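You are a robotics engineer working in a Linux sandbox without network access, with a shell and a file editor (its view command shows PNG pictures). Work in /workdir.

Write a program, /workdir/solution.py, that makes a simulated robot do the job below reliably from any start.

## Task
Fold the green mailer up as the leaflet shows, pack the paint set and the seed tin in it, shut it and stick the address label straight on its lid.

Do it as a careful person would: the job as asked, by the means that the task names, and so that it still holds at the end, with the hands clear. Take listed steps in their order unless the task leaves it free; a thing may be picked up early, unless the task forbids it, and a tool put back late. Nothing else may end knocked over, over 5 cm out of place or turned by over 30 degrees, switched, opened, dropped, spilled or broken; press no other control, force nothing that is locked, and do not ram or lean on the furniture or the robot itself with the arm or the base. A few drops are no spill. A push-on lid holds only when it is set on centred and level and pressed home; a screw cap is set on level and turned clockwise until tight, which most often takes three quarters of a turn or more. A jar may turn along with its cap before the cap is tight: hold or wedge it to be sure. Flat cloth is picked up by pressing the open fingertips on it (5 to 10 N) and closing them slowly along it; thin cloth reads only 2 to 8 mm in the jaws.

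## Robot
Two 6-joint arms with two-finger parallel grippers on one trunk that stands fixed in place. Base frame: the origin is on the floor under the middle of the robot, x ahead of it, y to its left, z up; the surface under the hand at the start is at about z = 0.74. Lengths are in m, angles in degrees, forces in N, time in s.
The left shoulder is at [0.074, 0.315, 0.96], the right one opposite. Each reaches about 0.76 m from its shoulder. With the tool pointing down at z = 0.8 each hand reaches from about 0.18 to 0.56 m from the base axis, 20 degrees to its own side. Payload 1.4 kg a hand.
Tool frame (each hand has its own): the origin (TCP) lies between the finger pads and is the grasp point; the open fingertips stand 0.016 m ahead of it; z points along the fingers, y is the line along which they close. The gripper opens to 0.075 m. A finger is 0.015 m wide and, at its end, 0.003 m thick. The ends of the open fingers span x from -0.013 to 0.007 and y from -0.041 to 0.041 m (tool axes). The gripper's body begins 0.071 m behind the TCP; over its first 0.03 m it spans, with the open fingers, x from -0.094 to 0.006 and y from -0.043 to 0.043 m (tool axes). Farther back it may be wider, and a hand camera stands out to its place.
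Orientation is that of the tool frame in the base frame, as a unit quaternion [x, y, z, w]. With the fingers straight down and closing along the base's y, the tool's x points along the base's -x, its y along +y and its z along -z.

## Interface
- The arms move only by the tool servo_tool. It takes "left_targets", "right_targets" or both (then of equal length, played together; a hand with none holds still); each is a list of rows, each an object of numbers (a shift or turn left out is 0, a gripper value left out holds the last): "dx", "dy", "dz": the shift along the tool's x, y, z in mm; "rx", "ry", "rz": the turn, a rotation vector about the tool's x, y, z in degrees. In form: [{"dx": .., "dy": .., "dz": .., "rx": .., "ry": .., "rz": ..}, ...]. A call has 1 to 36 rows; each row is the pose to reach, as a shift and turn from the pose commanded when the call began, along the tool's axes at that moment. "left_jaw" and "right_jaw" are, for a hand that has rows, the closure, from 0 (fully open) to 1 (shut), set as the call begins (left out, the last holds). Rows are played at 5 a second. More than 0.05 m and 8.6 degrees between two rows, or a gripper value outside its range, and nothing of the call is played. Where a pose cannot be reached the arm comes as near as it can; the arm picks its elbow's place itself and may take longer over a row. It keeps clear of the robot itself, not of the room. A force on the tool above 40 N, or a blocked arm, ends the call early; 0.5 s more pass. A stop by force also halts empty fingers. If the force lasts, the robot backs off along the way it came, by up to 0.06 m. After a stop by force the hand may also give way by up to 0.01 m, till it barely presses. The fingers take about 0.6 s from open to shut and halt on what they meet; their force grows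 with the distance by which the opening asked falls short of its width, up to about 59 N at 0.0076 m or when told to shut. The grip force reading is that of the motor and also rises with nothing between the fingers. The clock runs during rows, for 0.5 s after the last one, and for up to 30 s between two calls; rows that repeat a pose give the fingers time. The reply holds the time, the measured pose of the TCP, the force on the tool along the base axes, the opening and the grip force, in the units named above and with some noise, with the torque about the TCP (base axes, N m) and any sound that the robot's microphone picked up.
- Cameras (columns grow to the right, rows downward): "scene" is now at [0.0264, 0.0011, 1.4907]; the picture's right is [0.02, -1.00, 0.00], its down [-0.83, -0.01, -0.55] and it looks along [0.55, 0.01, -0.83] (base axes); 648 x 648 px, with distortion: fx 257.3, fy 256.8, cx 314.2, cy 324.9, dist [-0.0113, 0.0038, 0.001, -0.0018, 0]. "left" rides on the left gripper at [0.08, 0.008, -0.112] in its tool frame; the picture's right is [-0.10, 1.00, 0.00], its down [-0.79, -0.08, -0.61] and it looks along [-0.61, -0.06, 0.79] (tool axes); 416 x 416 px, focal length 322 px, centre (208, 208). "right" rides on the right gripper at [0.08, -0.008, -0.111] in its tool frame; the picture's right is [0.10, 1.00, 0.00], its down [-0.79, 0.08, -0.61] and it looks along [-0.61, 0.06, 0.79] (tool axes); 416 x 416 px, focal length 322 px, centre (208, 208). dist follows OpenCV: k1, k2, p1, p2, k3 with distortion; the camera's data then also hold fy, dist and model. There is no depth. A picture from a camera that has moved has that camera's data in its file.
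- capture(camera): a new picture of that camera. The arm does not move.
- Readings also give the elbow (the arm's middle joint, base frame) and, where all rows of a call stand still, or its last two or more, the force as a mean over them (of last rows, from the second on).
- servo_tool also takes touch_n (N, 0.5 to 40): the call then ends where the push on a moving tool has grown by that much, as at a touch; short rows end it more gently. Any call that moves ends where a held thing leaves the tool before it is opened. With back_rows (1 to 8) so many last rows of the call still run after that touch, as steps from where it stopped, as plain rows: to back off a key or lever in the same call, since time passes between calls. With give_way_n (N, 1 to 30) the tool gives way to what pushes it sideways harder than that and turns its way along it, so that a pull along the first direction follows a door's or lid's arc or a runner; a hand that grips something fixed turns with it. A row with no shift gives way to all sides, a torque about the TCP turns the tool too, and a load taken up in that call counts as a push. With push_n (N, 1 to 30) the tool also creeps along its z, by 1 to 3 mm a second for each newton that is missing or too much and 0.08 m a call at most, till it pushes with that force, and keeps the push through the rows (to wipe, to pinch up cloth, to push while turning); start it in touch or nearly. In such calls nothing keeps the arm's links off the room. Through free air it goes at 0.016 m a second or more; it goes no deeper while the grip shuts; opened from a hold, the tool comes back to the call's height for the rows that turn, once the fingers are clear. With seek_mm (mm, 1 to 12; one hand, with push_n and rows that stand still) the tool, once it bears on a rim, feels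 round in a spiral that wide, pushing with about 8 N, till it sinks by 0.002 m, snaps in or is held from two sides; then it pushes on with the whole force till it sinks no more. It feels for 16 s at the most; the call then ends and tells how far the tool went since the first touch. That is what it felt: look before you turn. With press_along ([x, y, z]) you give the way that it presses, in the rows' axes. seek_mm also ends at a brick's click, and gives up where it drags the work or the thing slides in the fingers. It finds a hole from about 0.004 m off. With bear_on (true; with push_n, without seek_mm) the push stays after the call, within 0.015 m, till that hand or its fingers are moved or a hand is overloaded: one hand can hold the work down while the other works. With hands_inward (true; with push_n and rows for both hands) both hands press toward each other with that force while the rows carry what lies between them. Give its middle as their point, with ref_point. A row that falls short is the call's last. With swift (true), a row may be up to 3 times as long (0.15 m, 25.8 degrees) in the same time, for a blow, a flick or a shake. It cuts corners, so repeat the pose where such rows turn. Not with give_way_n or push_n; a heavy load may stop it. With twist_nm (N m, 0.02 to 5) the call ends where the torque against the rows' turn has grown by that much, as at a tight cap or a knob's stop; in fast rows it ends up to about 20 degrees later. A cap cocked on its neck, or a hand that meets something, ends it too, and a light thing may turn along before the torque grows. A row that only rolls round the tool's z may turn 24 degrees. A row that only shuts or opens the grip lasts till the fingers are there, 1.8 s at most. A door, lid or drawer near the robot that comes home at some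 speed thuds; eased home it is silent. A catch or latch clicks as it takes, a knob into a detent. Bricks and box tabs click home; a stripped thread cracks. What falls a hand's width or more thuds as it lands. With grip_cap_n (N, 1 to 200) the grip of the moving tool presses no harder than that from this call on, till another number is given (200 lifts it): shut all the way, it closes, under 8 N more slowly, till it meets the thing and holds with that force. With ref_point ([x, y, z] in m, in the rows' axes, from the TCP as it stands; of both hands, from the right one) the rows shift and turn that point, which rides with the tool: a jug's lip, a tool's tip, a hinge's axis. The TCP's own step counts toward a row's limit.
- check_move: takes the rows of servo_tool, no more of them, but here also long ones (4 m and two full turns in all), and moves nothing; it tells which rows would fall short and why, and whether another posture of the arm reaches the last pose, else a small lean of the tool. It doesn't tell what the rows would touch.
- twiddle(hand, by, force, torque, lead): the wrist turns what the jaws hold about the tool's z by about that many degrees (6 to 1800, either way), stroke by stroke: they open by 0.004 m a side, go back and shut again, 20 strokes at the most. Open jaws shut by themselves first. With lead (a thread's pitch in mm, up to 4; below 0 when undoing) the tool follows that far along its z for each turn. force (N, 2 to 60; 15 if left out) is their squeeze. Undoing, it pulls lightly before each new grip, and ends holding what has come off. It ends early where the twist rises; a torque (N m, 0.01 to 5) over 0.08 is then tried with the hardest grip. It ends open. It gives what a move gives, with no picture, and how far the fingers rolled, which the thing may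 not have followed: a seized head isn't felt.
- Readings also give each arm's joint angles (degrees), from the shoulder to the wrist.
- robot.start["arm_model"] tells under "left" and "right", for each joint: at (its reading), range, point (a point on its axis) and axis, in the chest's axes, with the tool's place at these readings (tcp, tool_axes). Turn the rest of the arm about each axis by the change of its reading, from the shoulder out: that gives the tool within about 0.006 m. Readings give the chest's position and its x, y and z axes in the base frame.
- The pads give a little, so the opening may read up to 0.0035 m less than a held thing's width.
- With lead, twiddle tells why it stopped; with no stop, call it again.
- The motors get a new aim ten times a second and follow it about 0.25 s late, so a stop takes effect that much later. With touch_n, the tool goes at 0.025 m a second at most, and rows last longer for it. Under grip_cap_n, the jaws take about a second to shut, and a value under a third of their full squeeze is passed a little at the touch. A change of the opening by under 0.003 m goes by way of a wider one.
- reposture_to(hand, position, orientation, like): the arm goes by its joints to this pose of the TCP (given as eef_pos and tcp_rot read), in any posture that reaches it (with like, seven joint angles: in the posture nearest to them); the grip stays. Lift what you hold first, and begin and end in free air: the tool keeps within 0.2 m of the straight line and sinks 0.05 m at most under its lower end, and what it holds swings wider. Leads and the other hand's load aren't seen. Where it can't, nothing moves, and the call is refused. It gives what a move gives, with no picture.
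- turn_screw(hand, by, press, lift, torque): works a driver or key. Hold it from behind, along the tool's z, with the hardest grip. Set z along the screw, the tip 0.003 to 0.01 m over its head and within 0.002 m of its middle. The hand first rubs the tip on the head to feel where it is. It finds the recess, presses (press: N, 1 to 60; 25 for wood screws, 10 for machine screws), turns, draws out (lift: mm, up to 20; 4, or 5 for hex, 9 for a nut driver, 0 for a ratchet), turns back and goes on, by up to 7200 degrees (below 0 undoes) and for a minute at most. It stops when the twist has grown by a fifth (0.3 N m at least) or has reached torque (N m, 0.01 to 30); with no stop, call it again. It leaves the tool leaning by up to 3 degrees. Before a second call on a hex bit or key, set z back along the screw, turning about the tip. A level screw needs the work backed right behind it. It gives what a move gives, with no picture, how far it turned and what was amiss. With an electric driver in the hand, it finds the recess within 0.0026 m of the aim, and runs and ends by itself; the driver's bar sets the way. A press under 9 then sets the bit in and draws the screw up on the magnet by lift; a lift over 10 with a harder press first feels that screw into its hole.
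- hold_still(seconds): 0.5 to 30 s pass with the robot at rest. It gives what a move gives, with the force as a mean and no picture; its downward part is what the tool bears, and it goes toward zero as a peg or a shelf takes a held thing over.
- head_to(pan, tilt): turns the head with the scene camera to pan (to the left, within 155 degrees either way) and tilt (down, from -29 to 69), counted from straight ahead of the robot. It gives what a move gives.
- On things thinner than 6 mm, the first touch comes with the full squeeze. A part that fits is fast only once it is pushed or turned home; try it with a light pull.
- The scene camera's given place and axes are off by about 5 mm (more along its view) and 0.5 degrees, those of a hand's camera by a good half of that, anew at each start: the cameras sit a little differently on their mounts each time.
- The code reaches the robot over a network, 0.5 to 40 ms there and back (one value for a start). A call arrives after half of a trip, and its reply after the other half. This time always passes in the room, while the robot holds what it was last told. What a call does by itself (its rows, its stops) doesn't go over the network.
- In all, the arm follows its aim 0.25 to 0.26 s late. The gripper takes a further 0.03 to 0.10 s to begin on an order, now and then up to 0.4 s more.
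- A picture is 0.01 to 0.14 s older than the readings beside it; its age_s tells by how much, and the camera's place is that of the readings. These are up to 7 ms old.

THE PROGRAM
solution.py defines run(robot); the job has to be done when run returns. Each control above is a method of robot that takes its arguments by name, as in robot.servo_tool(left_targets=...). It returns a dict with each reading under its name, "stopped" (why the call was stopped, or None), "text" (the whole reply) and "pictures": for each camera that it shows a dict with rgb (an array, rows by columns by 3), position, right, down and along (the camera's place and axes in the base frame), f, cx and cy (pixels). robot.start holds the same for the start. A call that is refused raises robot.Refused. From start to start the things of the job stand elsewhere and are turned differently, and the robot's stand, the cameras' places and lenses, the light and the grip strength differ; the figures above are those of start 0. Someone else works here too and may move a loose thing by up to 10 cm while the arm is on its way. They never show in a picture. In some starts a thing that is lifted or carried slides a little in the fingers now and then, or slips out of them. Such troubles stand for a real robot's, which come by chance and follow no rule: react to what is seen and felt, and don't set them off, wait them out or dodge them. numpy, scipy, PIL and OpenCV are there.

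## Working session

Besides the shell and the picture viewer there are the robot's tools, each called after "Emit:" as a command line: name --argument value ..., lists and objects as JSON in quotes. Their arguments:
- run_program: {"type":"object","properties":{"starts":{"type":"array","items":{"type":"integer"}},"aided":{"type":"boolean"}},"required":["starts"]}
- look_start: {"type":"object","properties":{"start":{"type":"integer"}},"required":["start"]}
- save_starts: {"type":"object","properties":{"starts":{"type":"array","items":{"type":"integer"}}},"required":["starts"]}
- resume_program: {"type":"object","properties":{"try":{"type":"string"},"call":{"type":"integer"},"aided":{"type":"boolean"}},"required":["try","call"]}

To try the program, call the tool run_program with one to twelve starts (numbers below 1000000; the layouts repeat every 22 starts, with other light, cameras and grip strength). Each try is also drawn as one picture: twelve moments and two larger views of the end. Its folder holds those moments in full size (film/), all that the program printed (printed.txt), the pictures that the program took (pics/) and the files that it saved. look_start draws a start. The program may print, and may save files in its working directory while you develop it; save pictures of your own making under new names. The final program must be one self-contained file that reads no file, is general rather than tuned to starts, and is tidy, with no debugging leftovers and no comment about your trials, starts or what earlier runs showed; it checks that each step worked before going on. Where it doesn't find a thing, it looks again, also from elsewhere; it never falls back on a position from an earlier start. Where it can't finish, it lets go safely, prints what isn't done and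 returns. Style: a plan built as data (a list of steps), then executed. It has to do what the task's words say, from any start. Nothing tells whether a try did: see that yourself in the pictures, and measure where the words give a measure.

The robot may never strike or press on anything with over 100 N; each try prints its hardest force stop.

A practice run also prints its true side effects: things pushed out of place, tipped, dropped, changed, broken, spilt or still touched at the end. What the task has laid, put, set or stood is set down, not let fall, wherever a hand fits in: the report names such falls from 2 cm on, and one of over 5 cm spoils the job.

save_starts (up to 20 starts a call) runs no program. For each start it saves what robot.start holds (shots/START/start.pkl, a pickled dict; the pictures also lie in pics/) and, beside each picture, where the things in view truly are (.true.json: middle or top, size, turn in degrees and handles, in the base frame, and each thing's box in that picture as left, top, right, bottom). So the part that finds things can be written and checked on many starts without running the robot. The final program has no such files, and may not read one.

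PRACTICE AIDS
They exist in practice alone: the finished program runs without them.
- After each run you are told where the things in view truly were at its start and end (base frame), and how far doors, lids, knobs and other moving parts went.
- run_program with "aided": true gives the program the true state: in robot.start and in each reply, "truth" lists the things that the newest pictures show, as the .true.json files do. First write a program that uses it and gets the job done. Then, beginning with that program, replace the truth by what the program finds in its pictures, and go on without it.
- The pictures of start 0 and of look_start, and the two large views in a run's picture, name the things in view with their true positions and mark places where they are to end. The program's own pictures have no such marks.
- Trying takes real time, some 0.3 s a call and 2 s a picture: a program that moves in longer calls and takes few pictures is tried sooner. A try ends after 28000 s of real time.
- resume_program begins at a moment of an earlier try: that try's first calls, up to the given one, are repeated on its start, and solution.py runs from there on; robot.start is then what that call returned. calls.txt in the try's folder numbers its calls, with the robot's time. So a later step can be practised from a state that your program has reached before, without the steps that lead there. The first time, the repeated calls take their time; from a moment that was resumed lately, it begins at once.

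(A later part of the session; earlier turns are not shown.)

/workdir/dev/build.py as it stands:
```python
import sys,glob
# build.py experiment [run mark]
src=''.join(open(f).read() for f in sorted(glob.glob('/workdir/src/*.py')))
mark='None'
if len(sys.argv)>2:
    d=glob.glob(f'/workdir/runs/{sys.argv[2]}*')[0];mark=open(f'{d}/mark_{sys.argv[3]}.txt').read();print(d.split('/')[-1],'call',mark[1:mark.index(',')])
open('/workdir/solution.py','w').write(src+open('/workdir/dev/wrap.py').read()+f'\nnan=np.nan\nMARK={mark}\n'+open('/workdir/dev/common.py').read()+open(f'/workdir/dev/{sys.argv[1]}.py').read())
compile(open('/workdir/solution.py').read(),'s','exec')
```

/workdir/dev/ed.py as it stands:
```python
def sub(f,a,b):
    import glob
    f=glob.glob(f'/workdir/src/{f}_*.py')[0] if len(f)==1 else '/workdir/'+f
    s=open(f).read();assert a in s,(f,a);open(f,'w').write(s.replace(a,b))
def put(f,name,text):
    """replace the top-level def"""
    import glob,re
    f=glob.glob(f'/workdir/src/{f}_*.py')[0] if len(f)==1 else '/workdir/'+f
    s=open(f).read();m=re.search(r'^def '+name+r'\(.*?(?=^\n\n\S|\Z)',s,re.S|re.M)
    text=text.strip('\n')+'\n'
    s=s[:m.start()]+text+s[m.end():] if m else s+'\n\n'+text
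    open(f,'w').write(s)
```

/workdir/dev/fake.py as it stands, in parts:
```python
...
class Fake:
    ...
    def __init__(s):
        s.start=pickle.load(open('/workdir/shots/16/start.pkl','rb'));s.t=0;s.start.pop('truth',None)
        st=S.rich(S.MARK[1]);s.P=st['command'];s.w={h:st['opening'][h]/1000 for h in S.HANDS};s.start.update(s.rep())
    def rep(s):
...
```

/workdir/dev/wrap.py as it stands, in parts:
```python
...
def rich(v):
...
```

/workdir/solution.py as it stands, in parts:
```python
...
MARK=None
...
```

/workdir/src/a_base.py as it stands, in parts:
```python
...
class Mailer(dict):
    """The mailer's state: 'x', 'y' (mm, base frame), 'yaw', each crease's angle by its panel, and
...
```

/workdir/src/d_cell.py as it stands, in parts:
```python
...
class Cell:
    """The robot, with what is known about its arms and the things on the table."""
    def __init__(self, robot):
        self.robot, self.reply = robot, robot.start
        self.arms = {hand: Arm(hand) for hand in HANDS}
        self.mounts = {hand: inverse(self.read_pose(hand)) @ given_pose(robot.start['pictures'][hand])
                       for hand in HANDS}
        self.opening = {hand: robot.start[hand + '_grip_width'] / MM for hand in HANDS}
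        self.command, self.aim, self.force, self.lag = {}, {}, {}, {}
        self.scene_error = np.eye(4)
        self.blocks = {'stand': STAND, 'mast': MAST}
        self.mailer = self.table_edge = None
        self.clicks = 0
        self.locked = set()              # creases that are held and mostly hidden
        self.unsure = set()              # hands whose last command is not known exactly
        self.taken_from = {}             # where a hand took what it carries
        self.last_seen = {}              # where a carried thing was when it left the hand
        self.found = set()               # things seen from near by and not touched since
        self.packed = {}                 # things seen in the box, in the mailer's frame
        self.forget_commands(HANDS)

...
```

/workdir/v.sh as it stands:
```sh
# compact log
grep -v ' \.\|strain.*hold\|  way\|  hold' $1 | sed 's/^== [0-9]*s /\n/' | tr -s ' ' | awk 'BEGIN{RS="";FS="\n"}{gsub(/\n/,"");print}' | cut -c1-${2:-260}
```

```bash
cd /workdir && python3 - <<'E'
import sys; sys.path.insert(0,'dev')
from ed import *
sub('d',"self.mailer = self.table_edge = None","self.mailer, self.table_edge = Mailer(), None")
sub('dev/fake.py',"st=S.rich(S.MARK[1]);s.P=st['command'];s.w={h:st['opening'][h]/1000 for h in S.HANDS}","st=S.rich(S.MARK[1]) if S.MARK else S.Cell(s).__dict__;s.P=dict(st['command']);s.w={h:st['opening'][h]/1000 for h in S.HANDS}")
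E
python3 dev/build.py all; OMP_NUM_THREADS=1 timeout 300 python3 dev/fake.py | cut -c1-200 | head -20; for n in 0 1 11 12; do sh v.sh tmp/sim$n.txt 150 | grep 'slide\|While\|GAVE\|ALL\|Error'; done
```

```text
== 0s #0 survey 
== 6s #8 calibrate left 
  . [-0.8 -1.  -0.   1.1 -2.2  1.9 -1.3  3.5  1.1  0.1 -0.1  0.2  0.1 -0.3 -0.   0.   0.1 -0.  -0.   0.  -0. ]
== 76s #56 calibrate right 
While trying to calibrate the right arm: the right hand's pictures do not match the mailer
144 #104  .let_go l[-499,-264,252] e[0,0,3] F[-0.0,-0.2,-1.6] w15 
145 #106  .let_go r[575,-198,241] e[-1,-2,1] F[-0.0,0.2,-0.4] w15 
  . [0. 0. 0. 0. 0. 0. 0. 0. 0. 0. 0. 0. 0. 0. 0. 0. 0. 0. 0. 0. 0.]
  FAILED
== 145s #106 calibrate right RETRY
While trying to calibrate the right arm: the right hand's pictures do not match the mailer
217 #156  .let_go l[-499,-264,254] e[0,0,3] F[-0.0,-0.2,-1.6] w30 
217 #158  .let_go r[577,-194,244] e[0,0,3] F[0.0,-0.2,-1.6] w15 
  . [0. 0. 0. 0. 0. 0. 0. 0. 0. 0. 0. 0. 0. 0. 0. 0. 0. 0. 0. 0. 0.]
  FAILED
== 217s #158 calibrate right RETRY
While trying to calibrate the right arm: the right hand's pictures do not match the mailer
297 #206  .let_go l[-499,-264,257] e[0,0,3] F[-0.0,-0.2,-1.7] w45 
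297 #208  .let_go r[578,-195,237] e[1,-1,-1] F[-0.0,0.3,0.5] w15 
  . [0. 0. 0. 0. 0. 0. 0. 0. 0. 0. 0. 0. 0. 0. 0. 0. 0. 0. 0. 0. 0.]
#0 prise_wing left  strain 0.8 -> slide 340 -10 -90 (1s) stroke 14/14 clear 22
#70 crease_front left  strain 1.3 -> slide 400 30 -85 (6s) stroke 12/12 clear 20
#454 prise_side right  strain 3.4 -> slide 400 30 -90 (1s) stroke 6/6 clear 21
#647 raise_side right  strain 2.4 -> slide 400 30 -100 (22s) stroke 7/7 clear 23
#0 prise_wing left  strain 2.0 -> slide 340 -10 -90  stroke 40/40 clear 15
#0 prise_wing left  strain 4.6 -> slide 340 -10 -90 (1s) stroke 19/19 clear 43
#72 crease_front left  strain 1.3 -> slide 400 -10 -85 (6s) stroke 11/11 clear 71
#651 raise_side right  strain 1.4 -> slide 400 -10 -90 (7s) stroke 6/6 clear 73
#1087 press_label  strain 0.0 ALL DONE 1598 cpu 218
#0 prise_wing left  strain 99.0 -> slide 360 -10 -90 (1s) stroke 15/15 clear 42
```

Emit:
run_program --starts '[0,1,2,3,4,5,6,7,8,9,10,11]' --aided true

```text
start 0: the program ran to its end; ended at 468 s after 292 calls; force stops 0; side effects: none; picture: runs/071_start0/film.png
truly, at the start (base frame, m): green mailer middle [0.427, 0.067, 0.741], turned -109.0 degrees; paint set middle [0.625, 0.467, 0.758], turned 64.0 degrees; green mailer inside top [0.431, 0.066, 0.743], turned -109.0 degrees; seed tin middle [0.706, 0.428, 0.758], turned 64.0 degrees; address label middle [0.431, -0.278, 0.815], turned -85.0 degrees; green mailer right front ear middle [0.308, -0.013, 0.741], turned to -0.0 degrees (shut 90.0, open 0.0); green mailer right wall top middle [0.375, -0.084, 0.741], turned to 0.0 degrees (shut 90.0, open 0.0); green mailer right outer wall middle [0.386, -0.051, 0.741], turned to -0.0 degrees (shut 90.0, open 0.0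); green mailer right inner wall middle [0.364, -0.116, 0.741], turned to 0.0 degrees (shut 90.0, open 0.0); green mailer front wall middle [0.344, 0.096, 0.741], turned to 0.0 degrees (shut 90.0, open 0.0); green mailer right back ear middle [0.471, -0.07, 0.741], turned to 0.0 degrees (shut 90.0, open 0.0); green mailer back wall middle [0.51, 0.039, 0.741], turned to -0.0 degrees (shut 90.0, open 0.0); green mailer left front ear middle [0.382, 0.204, 0.741], turned to -0.0 degrees (shut 90.0, open 0.0); green mailer right lid wing middle [0.558, -0.089, 0.741], turned to 0.0 degrees (shut 90.0, open 0.0); green mailer left outer wall middle [0.468, 0.185, 0.741], turned to -0.0 degrees (shut 90.0, open 0.0); label feeder middle [0.475, -0.275, 0.777], turned -85.0 degrees
truly, at the end (base frame, m): green mailer middle [0.399, 0.028, 0.741], turned -85.0 degrees; paint set middle [0.625, 0.467, 0.758], turned 64.0 degrees; green mailer inside top [0.403, 0.029, 0.743], turned -85.0 degrees; seed tin middle [0.706, 0.428, 0.758], turned 64.0 degrees; address label middle [0.431, -0.278, 0.815], turned -85.0 degrees; green mailer left inner wall middle [0.383, 0.222, 0.742], turned to -0.0 degrees (shut 90.0, open 0.0); label feeder middle [0.475, -0.275, 0.777], turned -85.0 degrees
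truly, parts that move: green mailer right front ear turns from 90 (shut) to 0 (open) degrees: -0 at the start, -0 to -0 on the way, 0 at the end; green mailer right wall top turns from 90 (shut) to 0 (open) degrees: 0 at the start, 0 to 0.5 on the way, 0.5 at the end; green mailer right outer wall turns from 90 (shut) to 0 (open) degrees: -0 at the start, -0 to -0 on the way, 0 at the end; green mailer right inner wall turns from 90 (shut) to 0 (open) degrees: 0 at the start, 0 to 0 on the way, -0 at the end; green mailer front wall turns from 90 (shut) to 0 (open) degrees: 0 at the start, 0 to 0 on the way, 0 at the end; green mailer right back ear turns from 90 (shut) to 0 (open) degrees: 0 at the start, 0 to 0.1 on the way, 0.1 at the end; green mailer back wall turns from 90 (shut) to 0 (open) degrees: -0 at the start, -0 to -0 on the way, 0 at the end; green mailer left front ear turns from 90 (shut) to 0 (open) degrees: -0 at the start, -0 to -0 on the way, 0 at the end

start 1: the program ran to its end; ended at 794 s after 378 calls; force stops 1, the hardest at 40 N; side effects: none; picture: runs/071_start1/film.png
truly, at the start (base frame, m): green mailer middle [0.535, 0.043, 0.741], turned 44.0 degrees; paint set middle [0.404, 0.361, 0.758], turned 140.0 degrees; green mailer inside top [0.533, 0.046, 0.743], turned 44.0 degrees; seed tin middle [0.463, 0.43, 0.758], turned 140.0 degrees; address label middle [0.437, -0.235, 0.815], turned -120.0 degrees; green mailer tuck flap middle [0.358, 0.229, 0.741], turned to -0.0 degrees (shut 90.0, open 0.0); green mailer lid middle [0.415, 0.169, 0.741], turned to -0.0 degrees (shut 90.0, open 0.0); green mailer left lid wing middle [0.339, 0.097, 0.741], turned to 0.0 degrees (shut 90.0, open 0.0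); green mailer right lid wing middle [0.491, 0.242, 0.741], turned to 0.0 degrees (shut 90.0, open 0.0); gift board middle [0.435, 0.398, 0.744], turned 140.0 degrees; label feeder middle [0.476, -0.258, 0.777], turned -120.0 degrees; green mailer back wall middle [0.475, 0.106, 0.741], turned to -0.0 degrees (shut 90.0, open 0.0); green mailer left back ear middle [0.392, 0.026, 0.741], turned to 0.0 degrees (shut 90.0, open 0.0); green mailer right back ear middle [0.559, 0.185, 0.741], turned to 0.0 degrees (shut 90.0, open 0.0); green mailer left outer wall middle [0.445, -0.044, 0.741], turned to -0.0 degrees (shut 90.0, open 0.0); green mailer left wall top middle [0.42, -0.068, 0.741], turned to 0.0 degrees (shut 90.0, open 0.0)
truly, at the end (base frame, m): green mailer middle [0.473, -0.037, 0.742], turned 22.0 degrees; paint set middle [0.404, 0.361, 0.758], turned 140.0 degrees; green mailer inside top [0.471, -0.033, 0.743], turned 22.0 degrees; seed tin middle [0.463, 0.43, 0.758], turned 140.0 degrees; address label middle [0.437, -0.236, 0.815], turned -120.0 degrees; gift board middle [0.435, 0.398, 0.744], turned 140.0 degrees; green mailer tuck flap middle [0.377, 0.202, 0.742], turned to 0.5 degrees (shut 90.0, open 0.0)
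truly, parts that move: green mailer tuck flap turns from 90 (shut) to 0 (open) degrees: -0 at the start, -0 to 0.7 on the way, 0.5 at the end; green mailer lid turns from 90 (shut) to 0 (open) degrees: -0 at the start, -0 to 0.4 on the way, 0 at the end; green mailer left lid wing turns from 90 (shut) to 0 (open) degrees: 0 at the start, -0.1 to 0.3 on the way, 0.1 at the end; green mailer right lid wing turns from 90 (shut) to 0 (open) degrees: 0 at the start, 0 to 0.5 on the way, 0.2 at the end; green mailer back wall turns from 90 (shut) to 0 (open) degrees: -0 at the start, -0.1 to -0 on the way, -0 at the end; green mailer left back ear turns from 90 (shut) to 0 (open) degrees: 0 at the start, -0.1 to 0.4 on the way, -0 at the end; green mailer right back ear turns from 90 (shut) to 0 (open) degrees: 0 at the start, 0 to 0.6 on the way, 0.1 at the end; green mailer left outer wall turns from 90 (shut) to 0 (open) degrees: -0 at the start, -0 to -0 on the way, 0 at the end

start 2: the program ran to its end; ended at 935 s after 504 calls; force stops 1, the hardest at 40 N; side effects: none; picture: runs/071_start2/film.png
truly, at the start (base frame, m): green mailer middle [0.434, 0.142, 0.741], turned 148.0 degrees; paint set middle [0.6, 0.433, 0.758], turned 150.0 degrees; green mailer inside top [0.432, 0.138, 0.743], turned 148.0 degrees; seed tin middle [0.646, 0.511, 0.758], turned 150.0 degrees; address label middle [0.481, -0.246, 0.815], turned -82.0 degrees; green mailer tuck flap middle [0.297, -0.076, 0.741], turned to -0.0 degrees (shut 90.0, open 0.0); green mailer lid middle [0.341, -0.006, 0.741], turned to -0.0 degrees (shut 90.0, open 0.0); green mailer right front ear middle [0.383, 0.276, 0.741], turned to -0.0 degrees (shut 90.0, open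 0.0); green mailer right lid wing middle [0.252, 0.05, 0.741], turned to 0.0 degrees (shut 90.0, open 0.0); green mailer right inner wall middle [0.269, 0.245, 0.741], turned to -0.0 degrees (shut 90.0, open 0.0); green mailer right wall top middle [0.298, 0.227, 0.741], turned to -0.0 degrees (shut 90.0, open 0.0); green mailer right outer wall middle [0.328, 0.208, 0.741], turned to -0.0 degrees (shut 90.0, open 0.0); green mailer back wall middle [0.387, 0.067, 0.741], turned to -0.0 degrees (shut 90.0, open 0.0); green mailer left lid wing middle [0.43, -0.062, 0.741], turned to 0.0 degrees (shut 90.0, open 0.0); green mailer right back ear middle [0.29, 0.129, 0.741], turned to -0.0 degrees (shut 90.0, open 0.0); green mailer front wall middle [0.48, 0.216, 0.741], turned to 0.0 degrees (shut 90.0, open 0.0)
truly, at the end (base frame, m): green mailer middle [0.394, 0.045, 0.742], turned 165.0 degrees; paint set middle [0.6, 0.433, 0.758], turned 150.0 degrees; green mailer inside top [0.393, 0.042, 0.743], turned 165.0 degrees; seed tin middle [0.646, 0.511, 0.758], turned 150.0 degrees; address label middle [0.481, -0.246, 0.815], turned -82.0 degrees; green mailer tuck flap middle [0.327, -0.203, 0.742], turned to 0.2 degrees (shut 90.0, open 0.0)
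truly, parts that move: green mailer tuck flap turns from 90 (shut) to 0 (open) degrees: -0 at the start, -0 to 0.2 on the way, 0.2 at the end; green mailer lid turns from 90 (shut) to 0 (open) degrees: -0 at the start, -0 to -0 on the way, -0 at the end; green mailer right front ear turns from 90 (shut) to 0 (open) degrees: -0 at the start, -0 to 0.9 on the way, 0.8 at the end; green mailer right lid wing turns from 90 (shut) to 0 (open) degrees: 0 at the start, 0 to 0.3 on the way, 0.2 at the end; green mailer right inner wall turns from 90 (shut) to 0 (open) degrees: -0 at the start, -0 to -0 on the way, -0 at the end; green mailer right wall top turns from 90 (shut) to 0 (open) degrees: -0 at the start, -0 to -0 on the way, -0 at the end; green mailer right outer wall turns from 90 (shut) to 0 (open) degrees: -0 at the start, -0.2 to 0.3 on the way, -0.1 at the end; green mailer back wall turns from 90 (shut) to 0 (open) degrees: -0 at the start, -0 to 2.1 on the way, 0 at the end

start 3: the program ran to its end; ended at 1276 s after 781 calls; force stops 0; side effects: none; picture: runs/071_start3/film.png
truly, at the start (base frame, m): green mailer middle [0.366, 0.048, 0.741], turned -79.0 degrees; paint set middle [0.551, 0.301, 0.758], turned 162.0 degrees; green mailer inside top [0.37, 0.048, 0.743], turned -79.0 degrees; seed tin middle [0.579, 0.386, 0.758], turned 162.0 degrees; address label middle [0.45, -0.347, 0.815], turned -81.0 degrees; green mailer right front ear middle [0.304, -0.082, 0.741], turned to -0.0 degrees (shut 90.0, open 0.0); green mailer right outer wall middle [0.391, -0.075, 0.741], turned to -0.0 degrees (shut 90.0, open 0.0); green mailer right wall top middle [0.398, -0.109, 0.741], turned to 0.0 degrees (shut 90.0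, open 0.0); green mailer right inner wall middle [0.404, -0.143, 0.741], turned to 0.0 degrees (shut 90.0, open 0.0); green mailer front wall middle [0.28, 0.03, 0.741], turned to 0.0 degrees (shut 90.0, open 0.0); green mailer right back ear middle [0.474, -0.048, 0.741], turned to 0.0 degrees (shut 90.0, open 0.0); green mailer back wall middle [0.452, 0.065, 0.741], turned to -0.0 degrees (shut 90.0, open 0.0); green mailer left front ear middle [0.258, 0.143, 0.741], turned to -0.0 degrees (shut 90.0, open 0.0); green mailer right lid wing middle [0.558, -0.021, 0.741], turned to 0.0 degrees (shut 90.0, open 0.0); green mailer left outer wall middle [0.341, 0.17, 0.741], turned to -0.0 degrees (shut 90.0, open 0.0); label feeder middle [0.494, -0.34, 0.777], turned -81.0 degrees
truly, at the end (base frame, m): green mailer middle [0.397, -0.023, 0.741], turned -95.0 degrees; paint set middle [0.551, 0.301, 0.758], turned 162.0 degrees; green mailer inside top [0.401, -0.024, 0.743], turned -95.0 degrees; seed tin middle [0.579, 0.386, 0.758], turned 162.0 degrees; address label middle [0.45, -0.347, 0.815], turned -81.0 degrees; label feeder middle [0.495, -0.34, 0.777], turned -81.0 degrees; green mailer right inner wall middle [0.38, -0.217, 0.742], turned to -0.7 degrees (shut 90.0, open 0.0)
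truly, parts that move: green mailer right front ear turns from 90 (shut) to 0 (open) degrees: -0 at the start, -9.6 to 143.6 on the way, 84.9 at the end; green mailer right outer wall turns from 90 (shut) to 0 (open) degrees: -0 at the start, -0 to 2.8 on the way, 0.7 at the end; green mailer right wall top turns from 90 (shut) to 0 (open) degrees: 0 at the start, -0.8 to 14.3 on the way, -0.7 at the end; green mailer right inner wall turns from 90 (shut) to 0 (open) degrees: 0 at the start, -0.8 to 14.8 on the way, -0.7 at the end; green mailer front wall turns from 90 (shut) to 0 (open) degrees: 0 at the start, 0 to 139.6 on the way, 79.5 at the end; green mailer right back ear turns from 90 (shut) to 0 (open) degrees: 0 at the start, -9.5 to 143.5 on the way, 84.9 at the end; green mailer back wall turns from 90 (shut) to 0 (open) degrees: -0 at the start, -0 to 140.7 on the way, 68.8 at the end; green mailer left front ear turns from 90 (shut) to 0 (open) degrees: -0 at the start, -9.6 to 142.4 on the way, 84.2 at the end

start 4: the program ran to its end; ended at 1853 s after 1156 calls; force stops 1, the hardest at 40 N; side effects: none; picture: runs/071_start4/film.png
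truly, at the start (base frame, m): green mailer middle [0.466, 0.093, 0.741], turned 154.0 degrees; paint set middle [0.386, 0.536, 0.758], turned -17.0 degrees; green mailer inside top [0.465, 0.089, 0.743], turned 154.0 degrees; seed tin middle [0.359, 0.45, 0.758], turned -17.0 degrees; address label middle [0.391, -0.255, 0.815], turned -100.0 degrees; green mailer right lid wing middle [0.295, -0.018, 0.741], turned to 0.0 degrees (shut 90.0, open 0.0); green mailer right back ear middle [0.325, 0.065, 0.741], turned to 0.0 degrees (shut 90.0, open 0.0); green mailer right front ear middle [0.401, 0.221, 0.741], turned to -0.0 degrees (shut 90.0, open 0.0); green mailer right inner wall middle [0.292, 0.178, 0.741], turned to 0.0 degrees (shut 90.0, open 0.0); green mailer lid middle [0.39, -0.064, 0.741], turned to -0.0 degrees (shut 90.0, open 0.0); green mailer right wall top middle [0.323, 0.163, 0.741], turned to 0.0 degrees (shut 90.0, open 0.0); green mailer right outer wall middle [0.354, 0.148, 0.741], turned to -0.0 degrees (shut 90.0, open 0.0); green mailer tuck flap middle [0.354, -0.138, 0.741], turned to -0.0 degrees (shut 90.0, open 0.0); green mailer back wall middle [0.428, 0.014, 0.741], turned to -0.0 degrees (shut 90.0, open 0.0); gift board middle [0.372, 0.49, 0.744], turned -17.0 degrees; green mailer front wall middle [0.505, 0.172, 0.741], turned to 0.0 degrees (shut 90.0, open 0.0)
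truly, at the end (base frame, m): green mailer middle [0.428, 0.045, 0.741], turned -92.0 degrees; paint set middle [0.386, 0.536, 0.758], turned -17.0 degrees; green mailer inside top [0.432, 0.044, 0.743], turned -92.0 degrees; seed tin middle [0.359, 0.45, 0.758], turned -17.0 degrees; address label middle [0.391, -0.255, 0.815], turned -100.0 degrees; gift board middle [0.372, 0.49, 0.744], turned -17.0 degrees; label feeder middle [0.436, -0.263, 0.777], turned -100.0 degrees
truly, parts that move: green mailer right lid wing turns from 90 (shut) to 0 (open) degrees: 0 at the start, 0 to 0.2 on the way, 0.1 at the end; green mailer right back ear turns from 90 (shut) to 0 (open) degrees: 0 at the start, -11.3 to 141 on the way, 84.1 at the end; green mailer right front ear turns from 90 (shut) to 0 (open) degrees: -0 at the start, -9.2 to 151 on the way, 90.3 at the end; green mailer right inner wall turns from 90 (shut) to 0 (open) degrees: 0 at the start, -0.2 to 51.8 on the way, 21.3 at the end; green mailer lid turns from 90 (shut) to 0 (open) degrees: -0 at the start, -1 to 13.9 on the way, -0.6 at the end; green mailer right wall top turns from 90 (shut) to 0 (open) degrees: 0 at the start, -5.1 to 13.9 on the way, 0.7 at the end; green mailer right outer wall turns from 90 (shut) to 0 (open) degrees: -0 at the start, -0.1 to 3.4 on the way, 0.1 at the end; green mailer tuck flap turns from 90 (shut) to 0 (open) degrees: -0 at the start, -0 to 0.3 on the way, 0.1 at the end

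start 5: the program ran to its end; ended at 388 s after 219 calls; force stops 0; side effects: none; picture: runs/071_start5/film.png
truly, at the start (base frame, m): green mailer middle [0.527, 0.019, 0.741], turned 76.0 degrees; paint set middle [0.393, 0.315, 0.758], turned 173.0 degrees; green mailer inside top [0.523, 0.02, 0.743], turned 76.0 degrees; seed tin middle [0.404, 0.405, 0.758], turned 173.0 degrees; address label middle [0.418, -0.26, 0.815], turned -98.0 degrees; green mailer right lid wing middle [0.384, 0.164, 0.741], turned to 0.0 degrees (shut 90.0, open 0.0); gift board middle [0.399, 0.363, 0.744], turned 173.0 degrees; green mailer tuck flap middle [0.278, 0.083, 0.741], turned to -0.0 degrees (shut 90.0, open 0.0); green mailer right back ear middle [0.472, 0.152, 0.741], turned to 0.0 degrees (shut 90.0, open 0.0); green mailer lid middle [0.358, 0.062, 0.741], turned to -0.0 degrees (shut 90.0, open 0.0); label feeder middle [0.463, -0.266, 0.777], turned -98.0 degrees; green mailer back wall middle [0.442, 0.041, 0.741], turned to -0.0 degrees (shut 90.0, open 0.0); green mailer right wall top middle [0.567, 0.174, 0.741], turned to 0.0 degrees (shut 90.0, open 0.0); green mailer right inner wall middle [0.575, 0.207, 0.741], turned to 0.0 degrees (shut 90.0, open 0.0); green mailer right outer wall middle [0.558, 0.14, 0.741], turned to -0.0 degrees (shut 90.0, open 0.0); green mailer left lid wing middle [0.332, -0.04, 0.741], turned to 0.0 degrees (shut 90.0, open 0.0)
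truly, at the end (base frame, m): green mailer middle [0.527, 0.019, 0.741], turned 76.0 degrees; paint set middle [0.393, 0.315, 0.758], turned 173.0 degrees; green mailer inside top [0.523, 0.02, 0.743], turned 76.0 degrees; seed tin middle [0.404, 0.405, 0.758], turned 173.0 degrees; address label middle [0.418, -0.26, 0.815], turned -98.0 degrees; gift board middle [0.399, 0.363, 0.744], turned 173.0 degrees; label feeder middle [0.463, -0.266, 0.777], turned -98.0 degrees
truly, parts that move: green mailer right lid wing turns from 90 (shut) to 0 (open) degrees: 0 at the start, 0 to 0 on the way, 0 at the end; green mailer tuck flap turns from 90 (shut) to 0 (open) degrees: -0 at the start, -0 to -0 on the way, -0 at the end; green mailer right back ear turns from 90 (shut) to 0 (open) degrees: 0 at the start, 0 to 0 on the way, 0 at the end; green mailer lid turns from 90 (shut) to 0 (open) degrees: -0 at the start, -0 to -0 on the way, -0 at the end; green mailer back wall turns from 90 (shut) to 0 (open) degrees: -0 at the start, -0 to -0 on the way, -0 at the end; green mailer right wall top turns from 90 (shut) to 0 (open) degrees: 0 at the start, 0 to 0 on the way, 0 at the end; green mailer right inner wall turns from 90 (shut) to 0 (open) degrees: 0 at the start, 0 to 0 on the way, 0 at the end; green mailer right outer wall turns from 90 (shut) to 0 (open) degrees: -0 at the start, -0 to -0 on the way, -0 at the end

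start 6: the program ran to its end; ended at 1539 s after 989 calls; force stops 0; side effects: none; picture: runs/071_start6/film.png
truly, at the start (base frame, m): green mailer middle [0.408, 0.0, 0.741], turned -53.0 degrees; paint set middle [0.578, 0.368, 0.758], turned 86.0 degrees; green mailer inside top [0.411, 0.002, 0.743], turned -53.0 degrees; seed tin middle [0.668, 0.362, 0.758], turned 86.0 degrees; address label middle [0.456, -0.348, 0.815], turned -99.0 degrees; green mailer front wall middle [0.338, -0.053, 0.741], turned to 0.0 degrees (shut 90.0, open 0.0); green mailer right front ear middle [0.408, -0.144, 0.741], turned to -0.0 degrees (shut 90.0, open 0.0); green mailer left front ear middle [0.269, 0.04, 0.741], turned to -0.0 degrees (shut 90.0, open 0.0); green mailer right outer wall middle [0.483, -0.1, 0.741], turned to -0.0 degrees (shut 90.0, open 0.0); green mailer left inner wall middle [0.291, 0.155, 0.741], turned to 0.0 degrees (shut 90.0, open 0.0); green mailer left wall top middle [0.311, 0.128, 0.741], turned to 0.0 degrees (shut 90.0, open 0.0); green mailer left outer wall middle [0.332, 0.1, 0.741], turned to -0.0 degrees (shut 90.0, open 0.0); green mailer right wall top middle [0.504, -0.128, 0.741], turned to 0.0 degrees (shut 90.0, open 0.0); green mailer left back ear middle [0.407, 0.144, 0.741], turned to 0.0 degrees (shut 90.0, open 0.0); green mailer right inner wall middle [0.524, -0.155, 0.741], turned to 0.0 degrees (shut 90.0, open 0.0); green mailer back wall middle [0.478, 0.053, 0.741], turned to -0.0 degrees (shut 90.0, open 0.0)
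truly, at the end (base frame, m): green mailer middle [0.405, -0.146, 0.741], turned -114.0 degrees; paint set middle [0.578, 0.368, 0.758], turned 86.0 degrees; green mailer inside top [0.408, -0.147, 0.743], turned -114.0 degrees; seed tin middle [0.668, 0.362, 0.758], turned 86.0 degrees; address label middle [0.456, -0.348, 0.815], turned -99.0 degrees; green mailer right inner wall middle [0.328, -0.322, 0.752], turned to 21.2 degrees (shut 90.0, open 0.0); green mailer right lid wing middle [0.43, -0.272, 0.859], turned to 0.1 degrees (shut 90.0, open 0.0); green mailer right wall top middle [0.341, -0.292, 0.742], turned to -0.9 degrees (shut 90.0, open 0.0); green mailer right outer wall middle [0.355, -0.26, 0.742], turned to 0.1 degrees (shut 90.0, open 0.0); label feeder middle [0.501, -0.354, 0.777], turned -99.0 degrees; green mailer right front ear middle [0.337, -0.214, 0.774], turned to 89.9 degrees (shut 90.0, open 0.0); green mailer right back ear middle [0.401, -0.244, 0.775], turned to 85.8 degrees (shut 90.0, open 0.0)
truly, parts that move: green mailer front wall turns from 90 (shut) to 0 (open) degrees: 0 at the start, 0 to 141 on the way, 84.4 at the end; green mailer right front ear turns from 90 (shut) to 0 (open) degrees: -0 at the start, -12.7 to 150.2 on the way, 89.9 at the end; green mailer left front ear turns from 90 (shut) to 0 (open) degrees: -0 at the start, -12.7 to 146.2 on the way, 87.2 at the end; green mailer right outer wall turns from 90 (shut) to 0 (open) degrees: -0 at the start, -0.1 to 2.5 on the way, 0.1 at the end; green mailer left inner wall turns from 90 (shut) to 0 (open) degrees: 0 at the start, -0.1 to 141.1 on the way, 72.6 at the end; green mailer left wall top turns from 90 (shut) to 0 (open) degrees: 0 at the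 start, -5.1 to 57.9 on the way, 32.4 at the end; green mailer left outer wall turns from 90 (shut) to 0 (open) degrees: -0 at the start, -0.1 to 91.6 on the way, 51.4 at the end; green mailer right wall top turns from 90 (shut) to 0 (open) degrees: 0 at the start, -5.2 to 14.6 on the way, -0.9 at the end

start 7: the program ran to its end; ended at 1822 s after 1171 calls; force stops 4, the hardest at 40 N; side effects: none; picture: runs/071_start7/film.png
truly, at the start (base frame, m): green mailer middle [0.519, 0.123, 0.741], turned 151.0 degrees; green mailer inside top [0.518, 0.119, 0.743], turned 151.0 degrees; seed tin middle [0.704, 0.423, 0.758], turned 70.0 degrees; green mailer right lid wing middle [0.342, 0.021, 0.741], turned to 0.0 degrees (shut 90.0, open 0.0); green mailer right inner wall middle [0.35, 0.217, 0.741], turned to 0.0 degrees (shut 90.0, open 0.0); green mailer right back ear middle [0.377, 0.103, 0.741], turned to 0.0 degrees (shut 90.0, open 0.0); green mailer right wall top middle [0.38, 0.2, 0.741], turned to 0.0 degrees (shut 90.0, open 0.0); green mailer tuck flap middle [0.394, -0.102, 0.741], turned to -0.0 degrees (shut 90.0, open 0.0); green mailer lid middle [0.435, -0.03, 0.741], turned to -0.0 degrees (shut 90.0, open 0.0); green mailer right outer wall middle [0.41, 0.184, 0.741], turned to -0.0 degrees (shut 90.0, open 0.0); green mailer right front ear middle [0.461, 0.254, 0.741], turned to -0.0 degrees (shut 90.0, open 0.0); green mailer back wall middle [0.477, 0.046, 0.741], turned to -0.0 degrees (shut 90.0, open 0.0); green mailer left lid wing middle [0.526, -0.081, 0.741], turned to 0.0 degrees (shut 90.0, open 0.0); green mailer front wall middle [0.562, 0.199, 0.741], turned to 0.0 degrees (shut 90.0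, open 0.0); green mailer left back ear middle [0.578, -0.009, 0.741], turned to 0.0 degrees (shut 90.0, open 0.0); label feeder middle [0.521, -0.273, 0.777], turned -108.0 degrees
truly, at the end (base frame, m): green mailer middle [0.449, 0.049, 0.741], turned -87.0 degrees; paint set middle [0.62, 0.454, 0.758], turned 70.0 degrees; green mailer inside top [0.453, 0.049, 0.743], turned -87.0 degrees; seed tin middle [0.704, 0.423, 0.758], turned 70.0 degrees; address label middle [0.479, -0.26, 0.815], turned -108.0 degrees
truly, parts that move: green mailer right lid wing turns from 90 (shut) to 0 (open) degrees: 0 at the start, 0 to 0.2 on the way, 0.1 at the end; green mailer right inner wall turns from 90 (shut) to 0 (open) degrees: 0 at the start, -0.6 to 47.1 on the way, 20.4 at the end; green mailer right back ear turns from 90 (shut) to 0 (open) degrees: 0 at the start, -11.4 to 138.9 on the way, 82.6 at the end; green mailer right wall top turns from 90 (shut) to 0 (open) degrees: 0 at the start, -5.2 to 14.5 on the way, 0.5 at the end; green mailer tuck flap turns from 90 (shut) to 0 (open) degrees: -0 at the start, -0 to 0.2 on the way, 0.1 at the end; green mailer lid turns from 90 (shut) to 0 (open) degrees: -0 at the start, -0 to 15.6 on the way, 0.7 at the end; green mailer right outer wall turns from 90 (shut) to 0 (open) degrees: -0 at the start, -0.1 to 8.6 on the way, 0.7 at the end; green mailer right front ear turns from 90 (shut) to 0 (open) degrees: -0 at the start, -12.5 to 146.6 on the way, 87.2 at the end

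start 8: the program ran to its end; ended at 1605 s after 1020 calls; force stops 1, the hardest at 40 N; side effects: none; picture: runs/071_start8/film.png
truly, at the start (base frame, m): green mailer middle [0.446, 0.103, 0.741], turned -83.0 degrees; paint set middle [0.489, 0.442, 0.758], turned 47.0 degrees; green mailer inside top [0.45, 0.104, 0.743], turned -83.0 degrees; seed tin middle [0.555, 0.381, 0.758], turned 47.0 degrees; address label middle [0.46, -0.293, 0.815], turned -103.0 degrees; green mailer right front ear middle [0.373, -0.021, 0.741], turned to -0.0 degrees (shut 90.0, open 0.0); green mailer front wall middle [0.359, 0.093, 0.741], turned to 0.0 degrees (shut 90.0, open 0.0); green mailer right outer wall middle [0.461, -0.021, 0.741], turned to -0.0 degrees (shut 90.0, open 0.0); green mailer right wall top middle [0.465, -0.055, 0.741], turned to 0.0 degrees (shut 90.0, open 0.0); green mailer right inner wall middle [0.469, -0.089, 0.741], turned to 0.0 degrees (shut 90.0, open 0.0); green mailer left front ear middle [0.346, 0.207, 0.741], turned to -0.0 degrees (shut 90.0, open 0.0); green mailer right back ear middle [0.545, -0.001, 0.741], turned to 0.0 degrees (shut 90.0, open 0.0); green mailer left outer wall middle [0.431, 0.227, 0.741], turned to -0.0 degrees (shut 90.0, open 0.0); green mailer back wall middle [0.533, 0.114, 0.741], turned to -0.0 degrees (shut 90.0, open 0.0); gift board middle [0.524, 0.409, 0.744], turned 47.0 degrees; green mailer left wall top middle [0.427, 0.262, 0.741], turned to 0.0 degrees (shut 90.0, open 0.0)
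truly, at the end (base frame, m): green mailer middle [0.418, -0.122, 0.742], turned -97.0 degrees; paint set middle [0.489, 0.442, 0.758], turned 47.0 degrees; green mailer inside top [0.422, -0.123, 0.743], turned -97.0 degrees; seed tin middle [0.555, 0.381, 0.758], turned 47.0 degrees; address label middle [0.46, -0.293, 0.815], turned -102.0 degrees; green mailer right inner wall middle [0.393, -0.313, 0.752], turned to 16.8 degrees (shut 90.0, open 0.0); green mailer right wall top middle [0.398, -0.281, 0.742], turned to 2.2 degrees (shut 90.0, open 0.0); gift board middle [0.524, 0.409, 0.744], turned 47.0 degrees; green mailer right lid wing middle [0.474, -0.236, 0.859], turned to 0.1 degrees (shut 90.0, open 0.0); green mailer right front ear middle [0.372, -0.208, 0.774], turned to 88.6 degrees (shut 90.0, open 0.0); green mailer right outer wall middle [0.402, -0.246, 0.742], turned to -0.1 degrees (shut 90.0, open 0.0); label feeder middle [0.503, -0.303, 0.777], turned -103.0 degrees
truly, parts that move: green mailer right front ear turns from 90 (shut) to 0 (open) degrees: -0 at the start, -11.1 to 148.5 on the way, 88.6 at the end; green mailer front wall turns from 90 (shut) to 0 (open) degrees: 0 at the start, 0 to 140.3 on the way, 83.4 at the end; green mailer right outer wall turns from 90 (shut) to 0 (open) degrees: -0 at the start, -0.2 to 5.9 on the way, -0.1 at the end; green mailer right wall top turns from 90 (shut) to 0 (open) degrees: 0 at the start, -2.4 to 15.2 on the way, 2.2 at the end; green mailer right inner wall turns from 90 (shut) to 0 (open) degrees: 0 at the start, -0.2 to 42.6 on the way, 16.8 at the end; green mailer left front ear turns from 90 (shut) to 0 (open) degrees: -0 at the start, -11.1 to 147.4 on the way, 88 at the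 end; green mailer right back ear turns from 90 (shut) to 0 (open) degrees: 0 at the start, -11.4 to 145.2 on the way, 86.6 at the end; green mailer left outer wall turns from 90 (shut) to 0 (open) degrees: -0 at the start, -0.1 to 92.7 on the way, 50.7 at the end

start 9: the program ran to its end; ended at 1927 s after 1149 calls; force stops 0; side effects: none; picture: runs/071_start9/film.png
truly, at the start (base frame, m): green mailer middle [0.351, 0.207, 0.741], turned -86.0 degrees; paint set middle [0.584, 0.571, 0.758], turned -41.0 degrees; green mailer inside top [0.355, 0.207, 0.743], turned -86.0 degrees; seed tin middle [0.525, 0.503, 0.758], turned -41.0 degrees; address label middle [0.438, -0.205, 0.815], turned -89.0 degrees; green mailer right front ear middle [0.272, 0.086, 0.741], turned to -0.0 degrees (shut 90.0, open 0.0); green mailer right wall top middle [0.361, 0.047, 0.741], turned to 0.0 degrees (shut 90.0, open 0.0); green mailer right outer wall middle [0.359, 0.082, 0.741], turned to -0.0 degrees (shut 90.0, open 0.0); green mailer right inner wall middle [0.364, 0.013, 0.741], turned to 0.0 degrees (shut 90.0, open 0.0); green mailer front wall middle [0.263, 0.201, 0.741], turned to 0.0 degrees (shut 90.0, open 0.0); green mailer right back ear middle [0.445, 0.098, 0.741], turned to 0.0 degrees (shut 90.0, open 0.0); green mailer back wall middle [0.439, 0.213, 0.741], turned to -0.0 degrees (shut 90.0, open 0.0); green mailer left inner wall middle [0.337, 0.4, 0.741], turned to 0.0 degrees (shut 90.0, open 0.0); green mailer left front ear middle [0.256, 0.316, 0.741], turned to -0.0 degrees (shut 90.0, open 0.0); green mailer right lid wing middle [0.532, 0.114, 0.741], turned to 0.0 degrees (shut 90.0, open 0.0); green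 mailer left wall top middle [0.34, 0.366, 0.741], turned to 0.0 degrees (shut 90.0, open 0.0)
truly, at the end (base frame, m): green mailer middle [0.396, 0.079, 0.741], turned -92.0 degrees; paint set middle [0.584, 0.571, 0.758], turned -41.0 degrees; green mailer inside top [0.4, 0.079, 0.743], turned -92.0 degrees; seed tin middle [0.525, 0.503, 0.758], turned -41.0 degrees; address label middle [0.438, -0.207, 0.815], turned -89.0 degrees; green mailer left inner wall middle [0.403, 0.273, 0.742], turned to -0.1 degrees (shut 90.0, open 0.0); gift board middle [0.552, 0.535, 0.744], turned -41.0 degrees; green mailer left front ear middle [0.318, 0.196, 0.758], turned to 0.0 degrees (shut 90.0, open 0.0); green mailer left wall top middle [0.401, 0.238, 0.742], turned to 1.0 degrees (shut 90.0, open 0.0)
truly, parts that move: green mailer right front ear turns from 90 (shut) to 0 (open) degrees: -0 at the start, -0 to 0.1 on the way, 0.1 at the end; green mailer right wall top turns from 90 (shut) to 0 (open) degrees: 0 at the start, -0.2 to 0.5 on the way, 0.2 at the end; green mailer right outer wall turns from 90 (shut) to 0 (open) degrees: -0 at the start, -0 to 1.7 on the way, -0 at the end; green mailer right inner wall turns from 90 (shut) to 0 (open) degrees: 0 at the start, 0 to 0.3 on the way, 0.1 at the end; green mailer front wall turns from 90 (shut) to 0 (open) degrees: 0 at the start, 0 to 54.4 on the way, 32.4 at the end; green mailer right back ear turns from 90 (shut) to 0 (open) degrees: 0 at the start, 0 to 0.1 on the way, 0.1 at the end; green mailer back wall turns from 90 (shut) to 0 (open) degrees: -0 at the start, -0 to 103.7 on the way, 40.7 at the end; green mailer left inner wall turns from 90 (shut) to 0 (open) degrees: 0 at the start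, -0.1 to 0 on the way, -0.1 at the end

start 10: the program ran to its end; ended at 1393 s after 913 calls; force stops 0; side effects: none; picture: runs/071_start10/film.png
truly, at the start (base frame, m): green mailer middle [0.39, -0.076, 0.741], turned -81.0 degrees; paint set middle [0.596, 0.186, 0.758], turned -95.0 degrees; green mailer inside top [0.394, -0.076, 0.743], turned -81.0 degrees; seed tin middle [0.507, 0.194, 0.758], turned -95.0 degrees; address label middle [0.379, -0.408, 0.815], turned -80.0 degrees; green mailer right front ear middle [0.322, -0.203, 0.741], turned to -0.0 degrees (shut 90.0, open 0.0); green mailer right outer wall middle [0.409, -0.2, 0.741], turned to -0.0 degrees (shut 90.0, open 0.0); green mailer right wall top middle [0.415, -0.234, 0.741], turned to 0.0 degrees (shut 90.0, open 0.0); green mailer right inner wall middle [0.42, -0.268, 0.741], turned to 0.0 degrees (shut 90.0, open 0.0); green mailer front wall middle [0.304, -0.09, 0.741], turned to 0.0 degrees (shut 90.0, open 0.0); green mailer right back ear middle [0.493, -0.177, 0.741], turned to 0.0 degrees (shut 90.0, open 0.0); label feeder middle [0.424, -0.4, 0.777], turned -80.0 degrees; green mailer back wall middle [0.477, -0.063, 0.741], turned to -0.0 degrees (shut 90.0, open 0.0); green mailer left front ear middle [0.287, 0.024, 0.741], turned to -0.0 degrees (shut 90.0, open 0.0); green mailer right lid wing middle [0.579, -0.154, 0.741], turned to 0.0 degrees (shut 90.0, open 0.0); green mailer left outer wall middle [0.371, 0.047, 0.741], turned to -0.0 degrees (shut 90.0, open 0.0)
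truly, at the end (base frame, m): green mailer middle [0.417, -0.109, 0.741], turned -85.0 degrees; paint set middle [0.596, 0.186, 0.758], turned -95.0 degrees; green mailer inside top [0.421, -0.109, 0.743], turned -85.0 degrees; seed tin middle [0.507, 0.194, 0.758], turned -95.0 degrees; address label middle [0.379, -0.408, 0.815], turned -80.0 degrees; label feeder middle [0.424, -0.4, 0.777], turned -80.0 degrees; green mailer right inner wall middle [0.433, -0.299, 0.756], turned to 21.7 degrees (shut 90.0, open 0.0); green mailer right wall top middle [0.431, -0.268, 0.742], turned to 3.1 degrees (shut 90.0, open 0.0); green mailer right front ear middle [0.39, -0.202, 0.774], turned to 87.9 degrees (shut 90.0, open 0.0)
truly, parts that move: green mailer right front ear turns from 90 (shut) to 0 (open) degrees: -0 at the start, -9.4 to 147.3 on the way, 87.9 at the end; green mailer right outer wall turns from 90 (shut) to 0 (open) degrees: -0 at the start, -0.1 to 9.6 on the way, 0.4 at the end; green mailer right wall top turns from 90 (shut) to 0 (open) degrees: 0 at the start, -3 to 14.7 on the way, 3.1 at the end; green mailer right inner wall turns from 90 (shut) to 0 (open) degrees: 0 at the start, -0.3 to 56.2 on the way, 21.7 at the end; green mailer front wall turns from 90 (shut) to 0 (open) degrees: 0 at the start, 0 to 139.5 on the way, 83.4 at the end; green mailer right back ear turns from 90 (shut) to 0 (open) degrees: 0 at the start, -9.8 to 130.2 on the way, 76 at the end; green mailer back wall turns from 90 (shut) to 0 (open) degrees: -0 at the start, -0 to 140.9 on the way, 80.6 at the end; green mailer left front ear turns from 90 (shut) to 0 (open) degrees: -0 at the start, -9.4 to 146.5 on the way, 84.8 at the end

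start 11: the program ran to its end; ended at 1491 s after 963 calls; force stops 0; side effects: none; picture: runs/071_start11/film.png
truly, at the start (base frame, m): green mailer middle [0.482, 0.034, 0.741], turned -64.0 degrees; paint set middle [0.725, 0.391, 0.758], turned -86.0 degrees; green mailer inside top [0.486, 0.036, 0.743], turned -64.0 degrees; seed tin middle [0.636, 0.385, 0.758], turned -86.0 degrees; green mailer front wall middle [0.403, -0.004, 0.741], turned to 0.0 degrees (shut 90.0, open 0.0); green mailer left front ear middle [0.355, 0.1, 0.741], turned to -0.0 degrees (shut 90.0, open 0.0); green mailer right front ear middle [0.454, -0.107, 0.741], turned to -0.0 degrees (shut 90.0, open 0.0); green mailer left outer wall middle [0.429, 0.147, 0.741], turned to -0.0 degrees (shut 90.0, open 0.0); green mailer right outer wall middle [0.536, -0.079, 0.741], turned to -0.0 degrees (shut 90.0, open 0.0); green mailer left wall top middle [0.413, 0.178, 0.741], turned to 0.0 degrees (shut 90.0, open 0.0); green mailer right wall top middle [0.551, -0.11, 0.741], turned to 0.0 degrees (shut 90.0, open 0.0); green mailer left inner wall middle [0.399, 0.209, 0.741], turned to 0.0 degrees (shut 90.0, open 0.0); green mailer right inner wall middle [0.566, -0.141, 0.741], turned to 0.0 degrees (shut 90.0, open 0.0); green mailer back wall middle [0.562, 0.072, 0.741], turned to -0.0 degrees (shut 90.0, open 0.0); green mailer left back ear middle [0.511, 0.175, 0.741], turned to 0.0 degrees (shut 90.0, open 0.0); green mailer right back ear middle [0.61, -0.032, 0.741], turned to 0.0 degrees (shut 90.0, open 0.0)
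truly, at the end (base frame, m): green mailer middle [0.405, -0.04, 0.741], turned -96.0 degrees; paint set middle [0.725, 0.391, 0.758], turned -86.0 degrees; green mailer inside top [0.409, -0.04, 0.743], turned -96.0 degrees; seed tin middle [0.636, 0.385, 0.758], turned -86.0 degrees; address label middle [0.471, -0.363, 0.815], turned -80.0 degrees; label feeder middle [0.515, -0.355, 0.777], turned -80.0 degrees; green mailer right inner wall middle [0.385, -0.23, 0.755], turned to 23.5 degrees (shut 90.0, open 0.0); green mailer right wall top middle [0.389, -0.199, 0.742], turned to -0.9 degrees (shut 90.0, open 0.0)
truly, parts that move: green mailer front wall turns from 90 (shut) to 0 (open) degrees: 0 at the start, 0 to 143.9 on the way, 86.3 at the end; green mailer left front ear turns from 90 (shut) to 0 (open) degrees: -0 at the start, -20.9 to 145.7 on the way, 87 at the end; green mailer right front ear turns from 90 (shut) to 0 (open) degrees: -0 at the start, -20.9 to 146.9 on the way, 83.8 at the end; green mailer left outer wall turns from 90 (shut) to 0 (open) degrees: -0 at the start, -0.1 to 92.6 on the way, 51 at the end; green mailer right outer wall turns from 90 (shut) to 0 (open) degrees: -0 at the start, -0.1 to 2.8 on the way, 0.8 at the end; green mailer left wall top turns from 90 (shut) to 0 (open) degrees: 0 at the start, -5.1 to 57.4 on the way, 17.5 at the end; green mailer right wall top turns from 90 (shut) to 0 (open) degrees: 0 at the start, -5.1 to 14.2 on the way, -0.9 at the end; green mailer left inner wall turns from 90 (shut) to 0 (open) degrees: 0 at the start, -0.1 to 140 on the way, 83.7 at the end
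```

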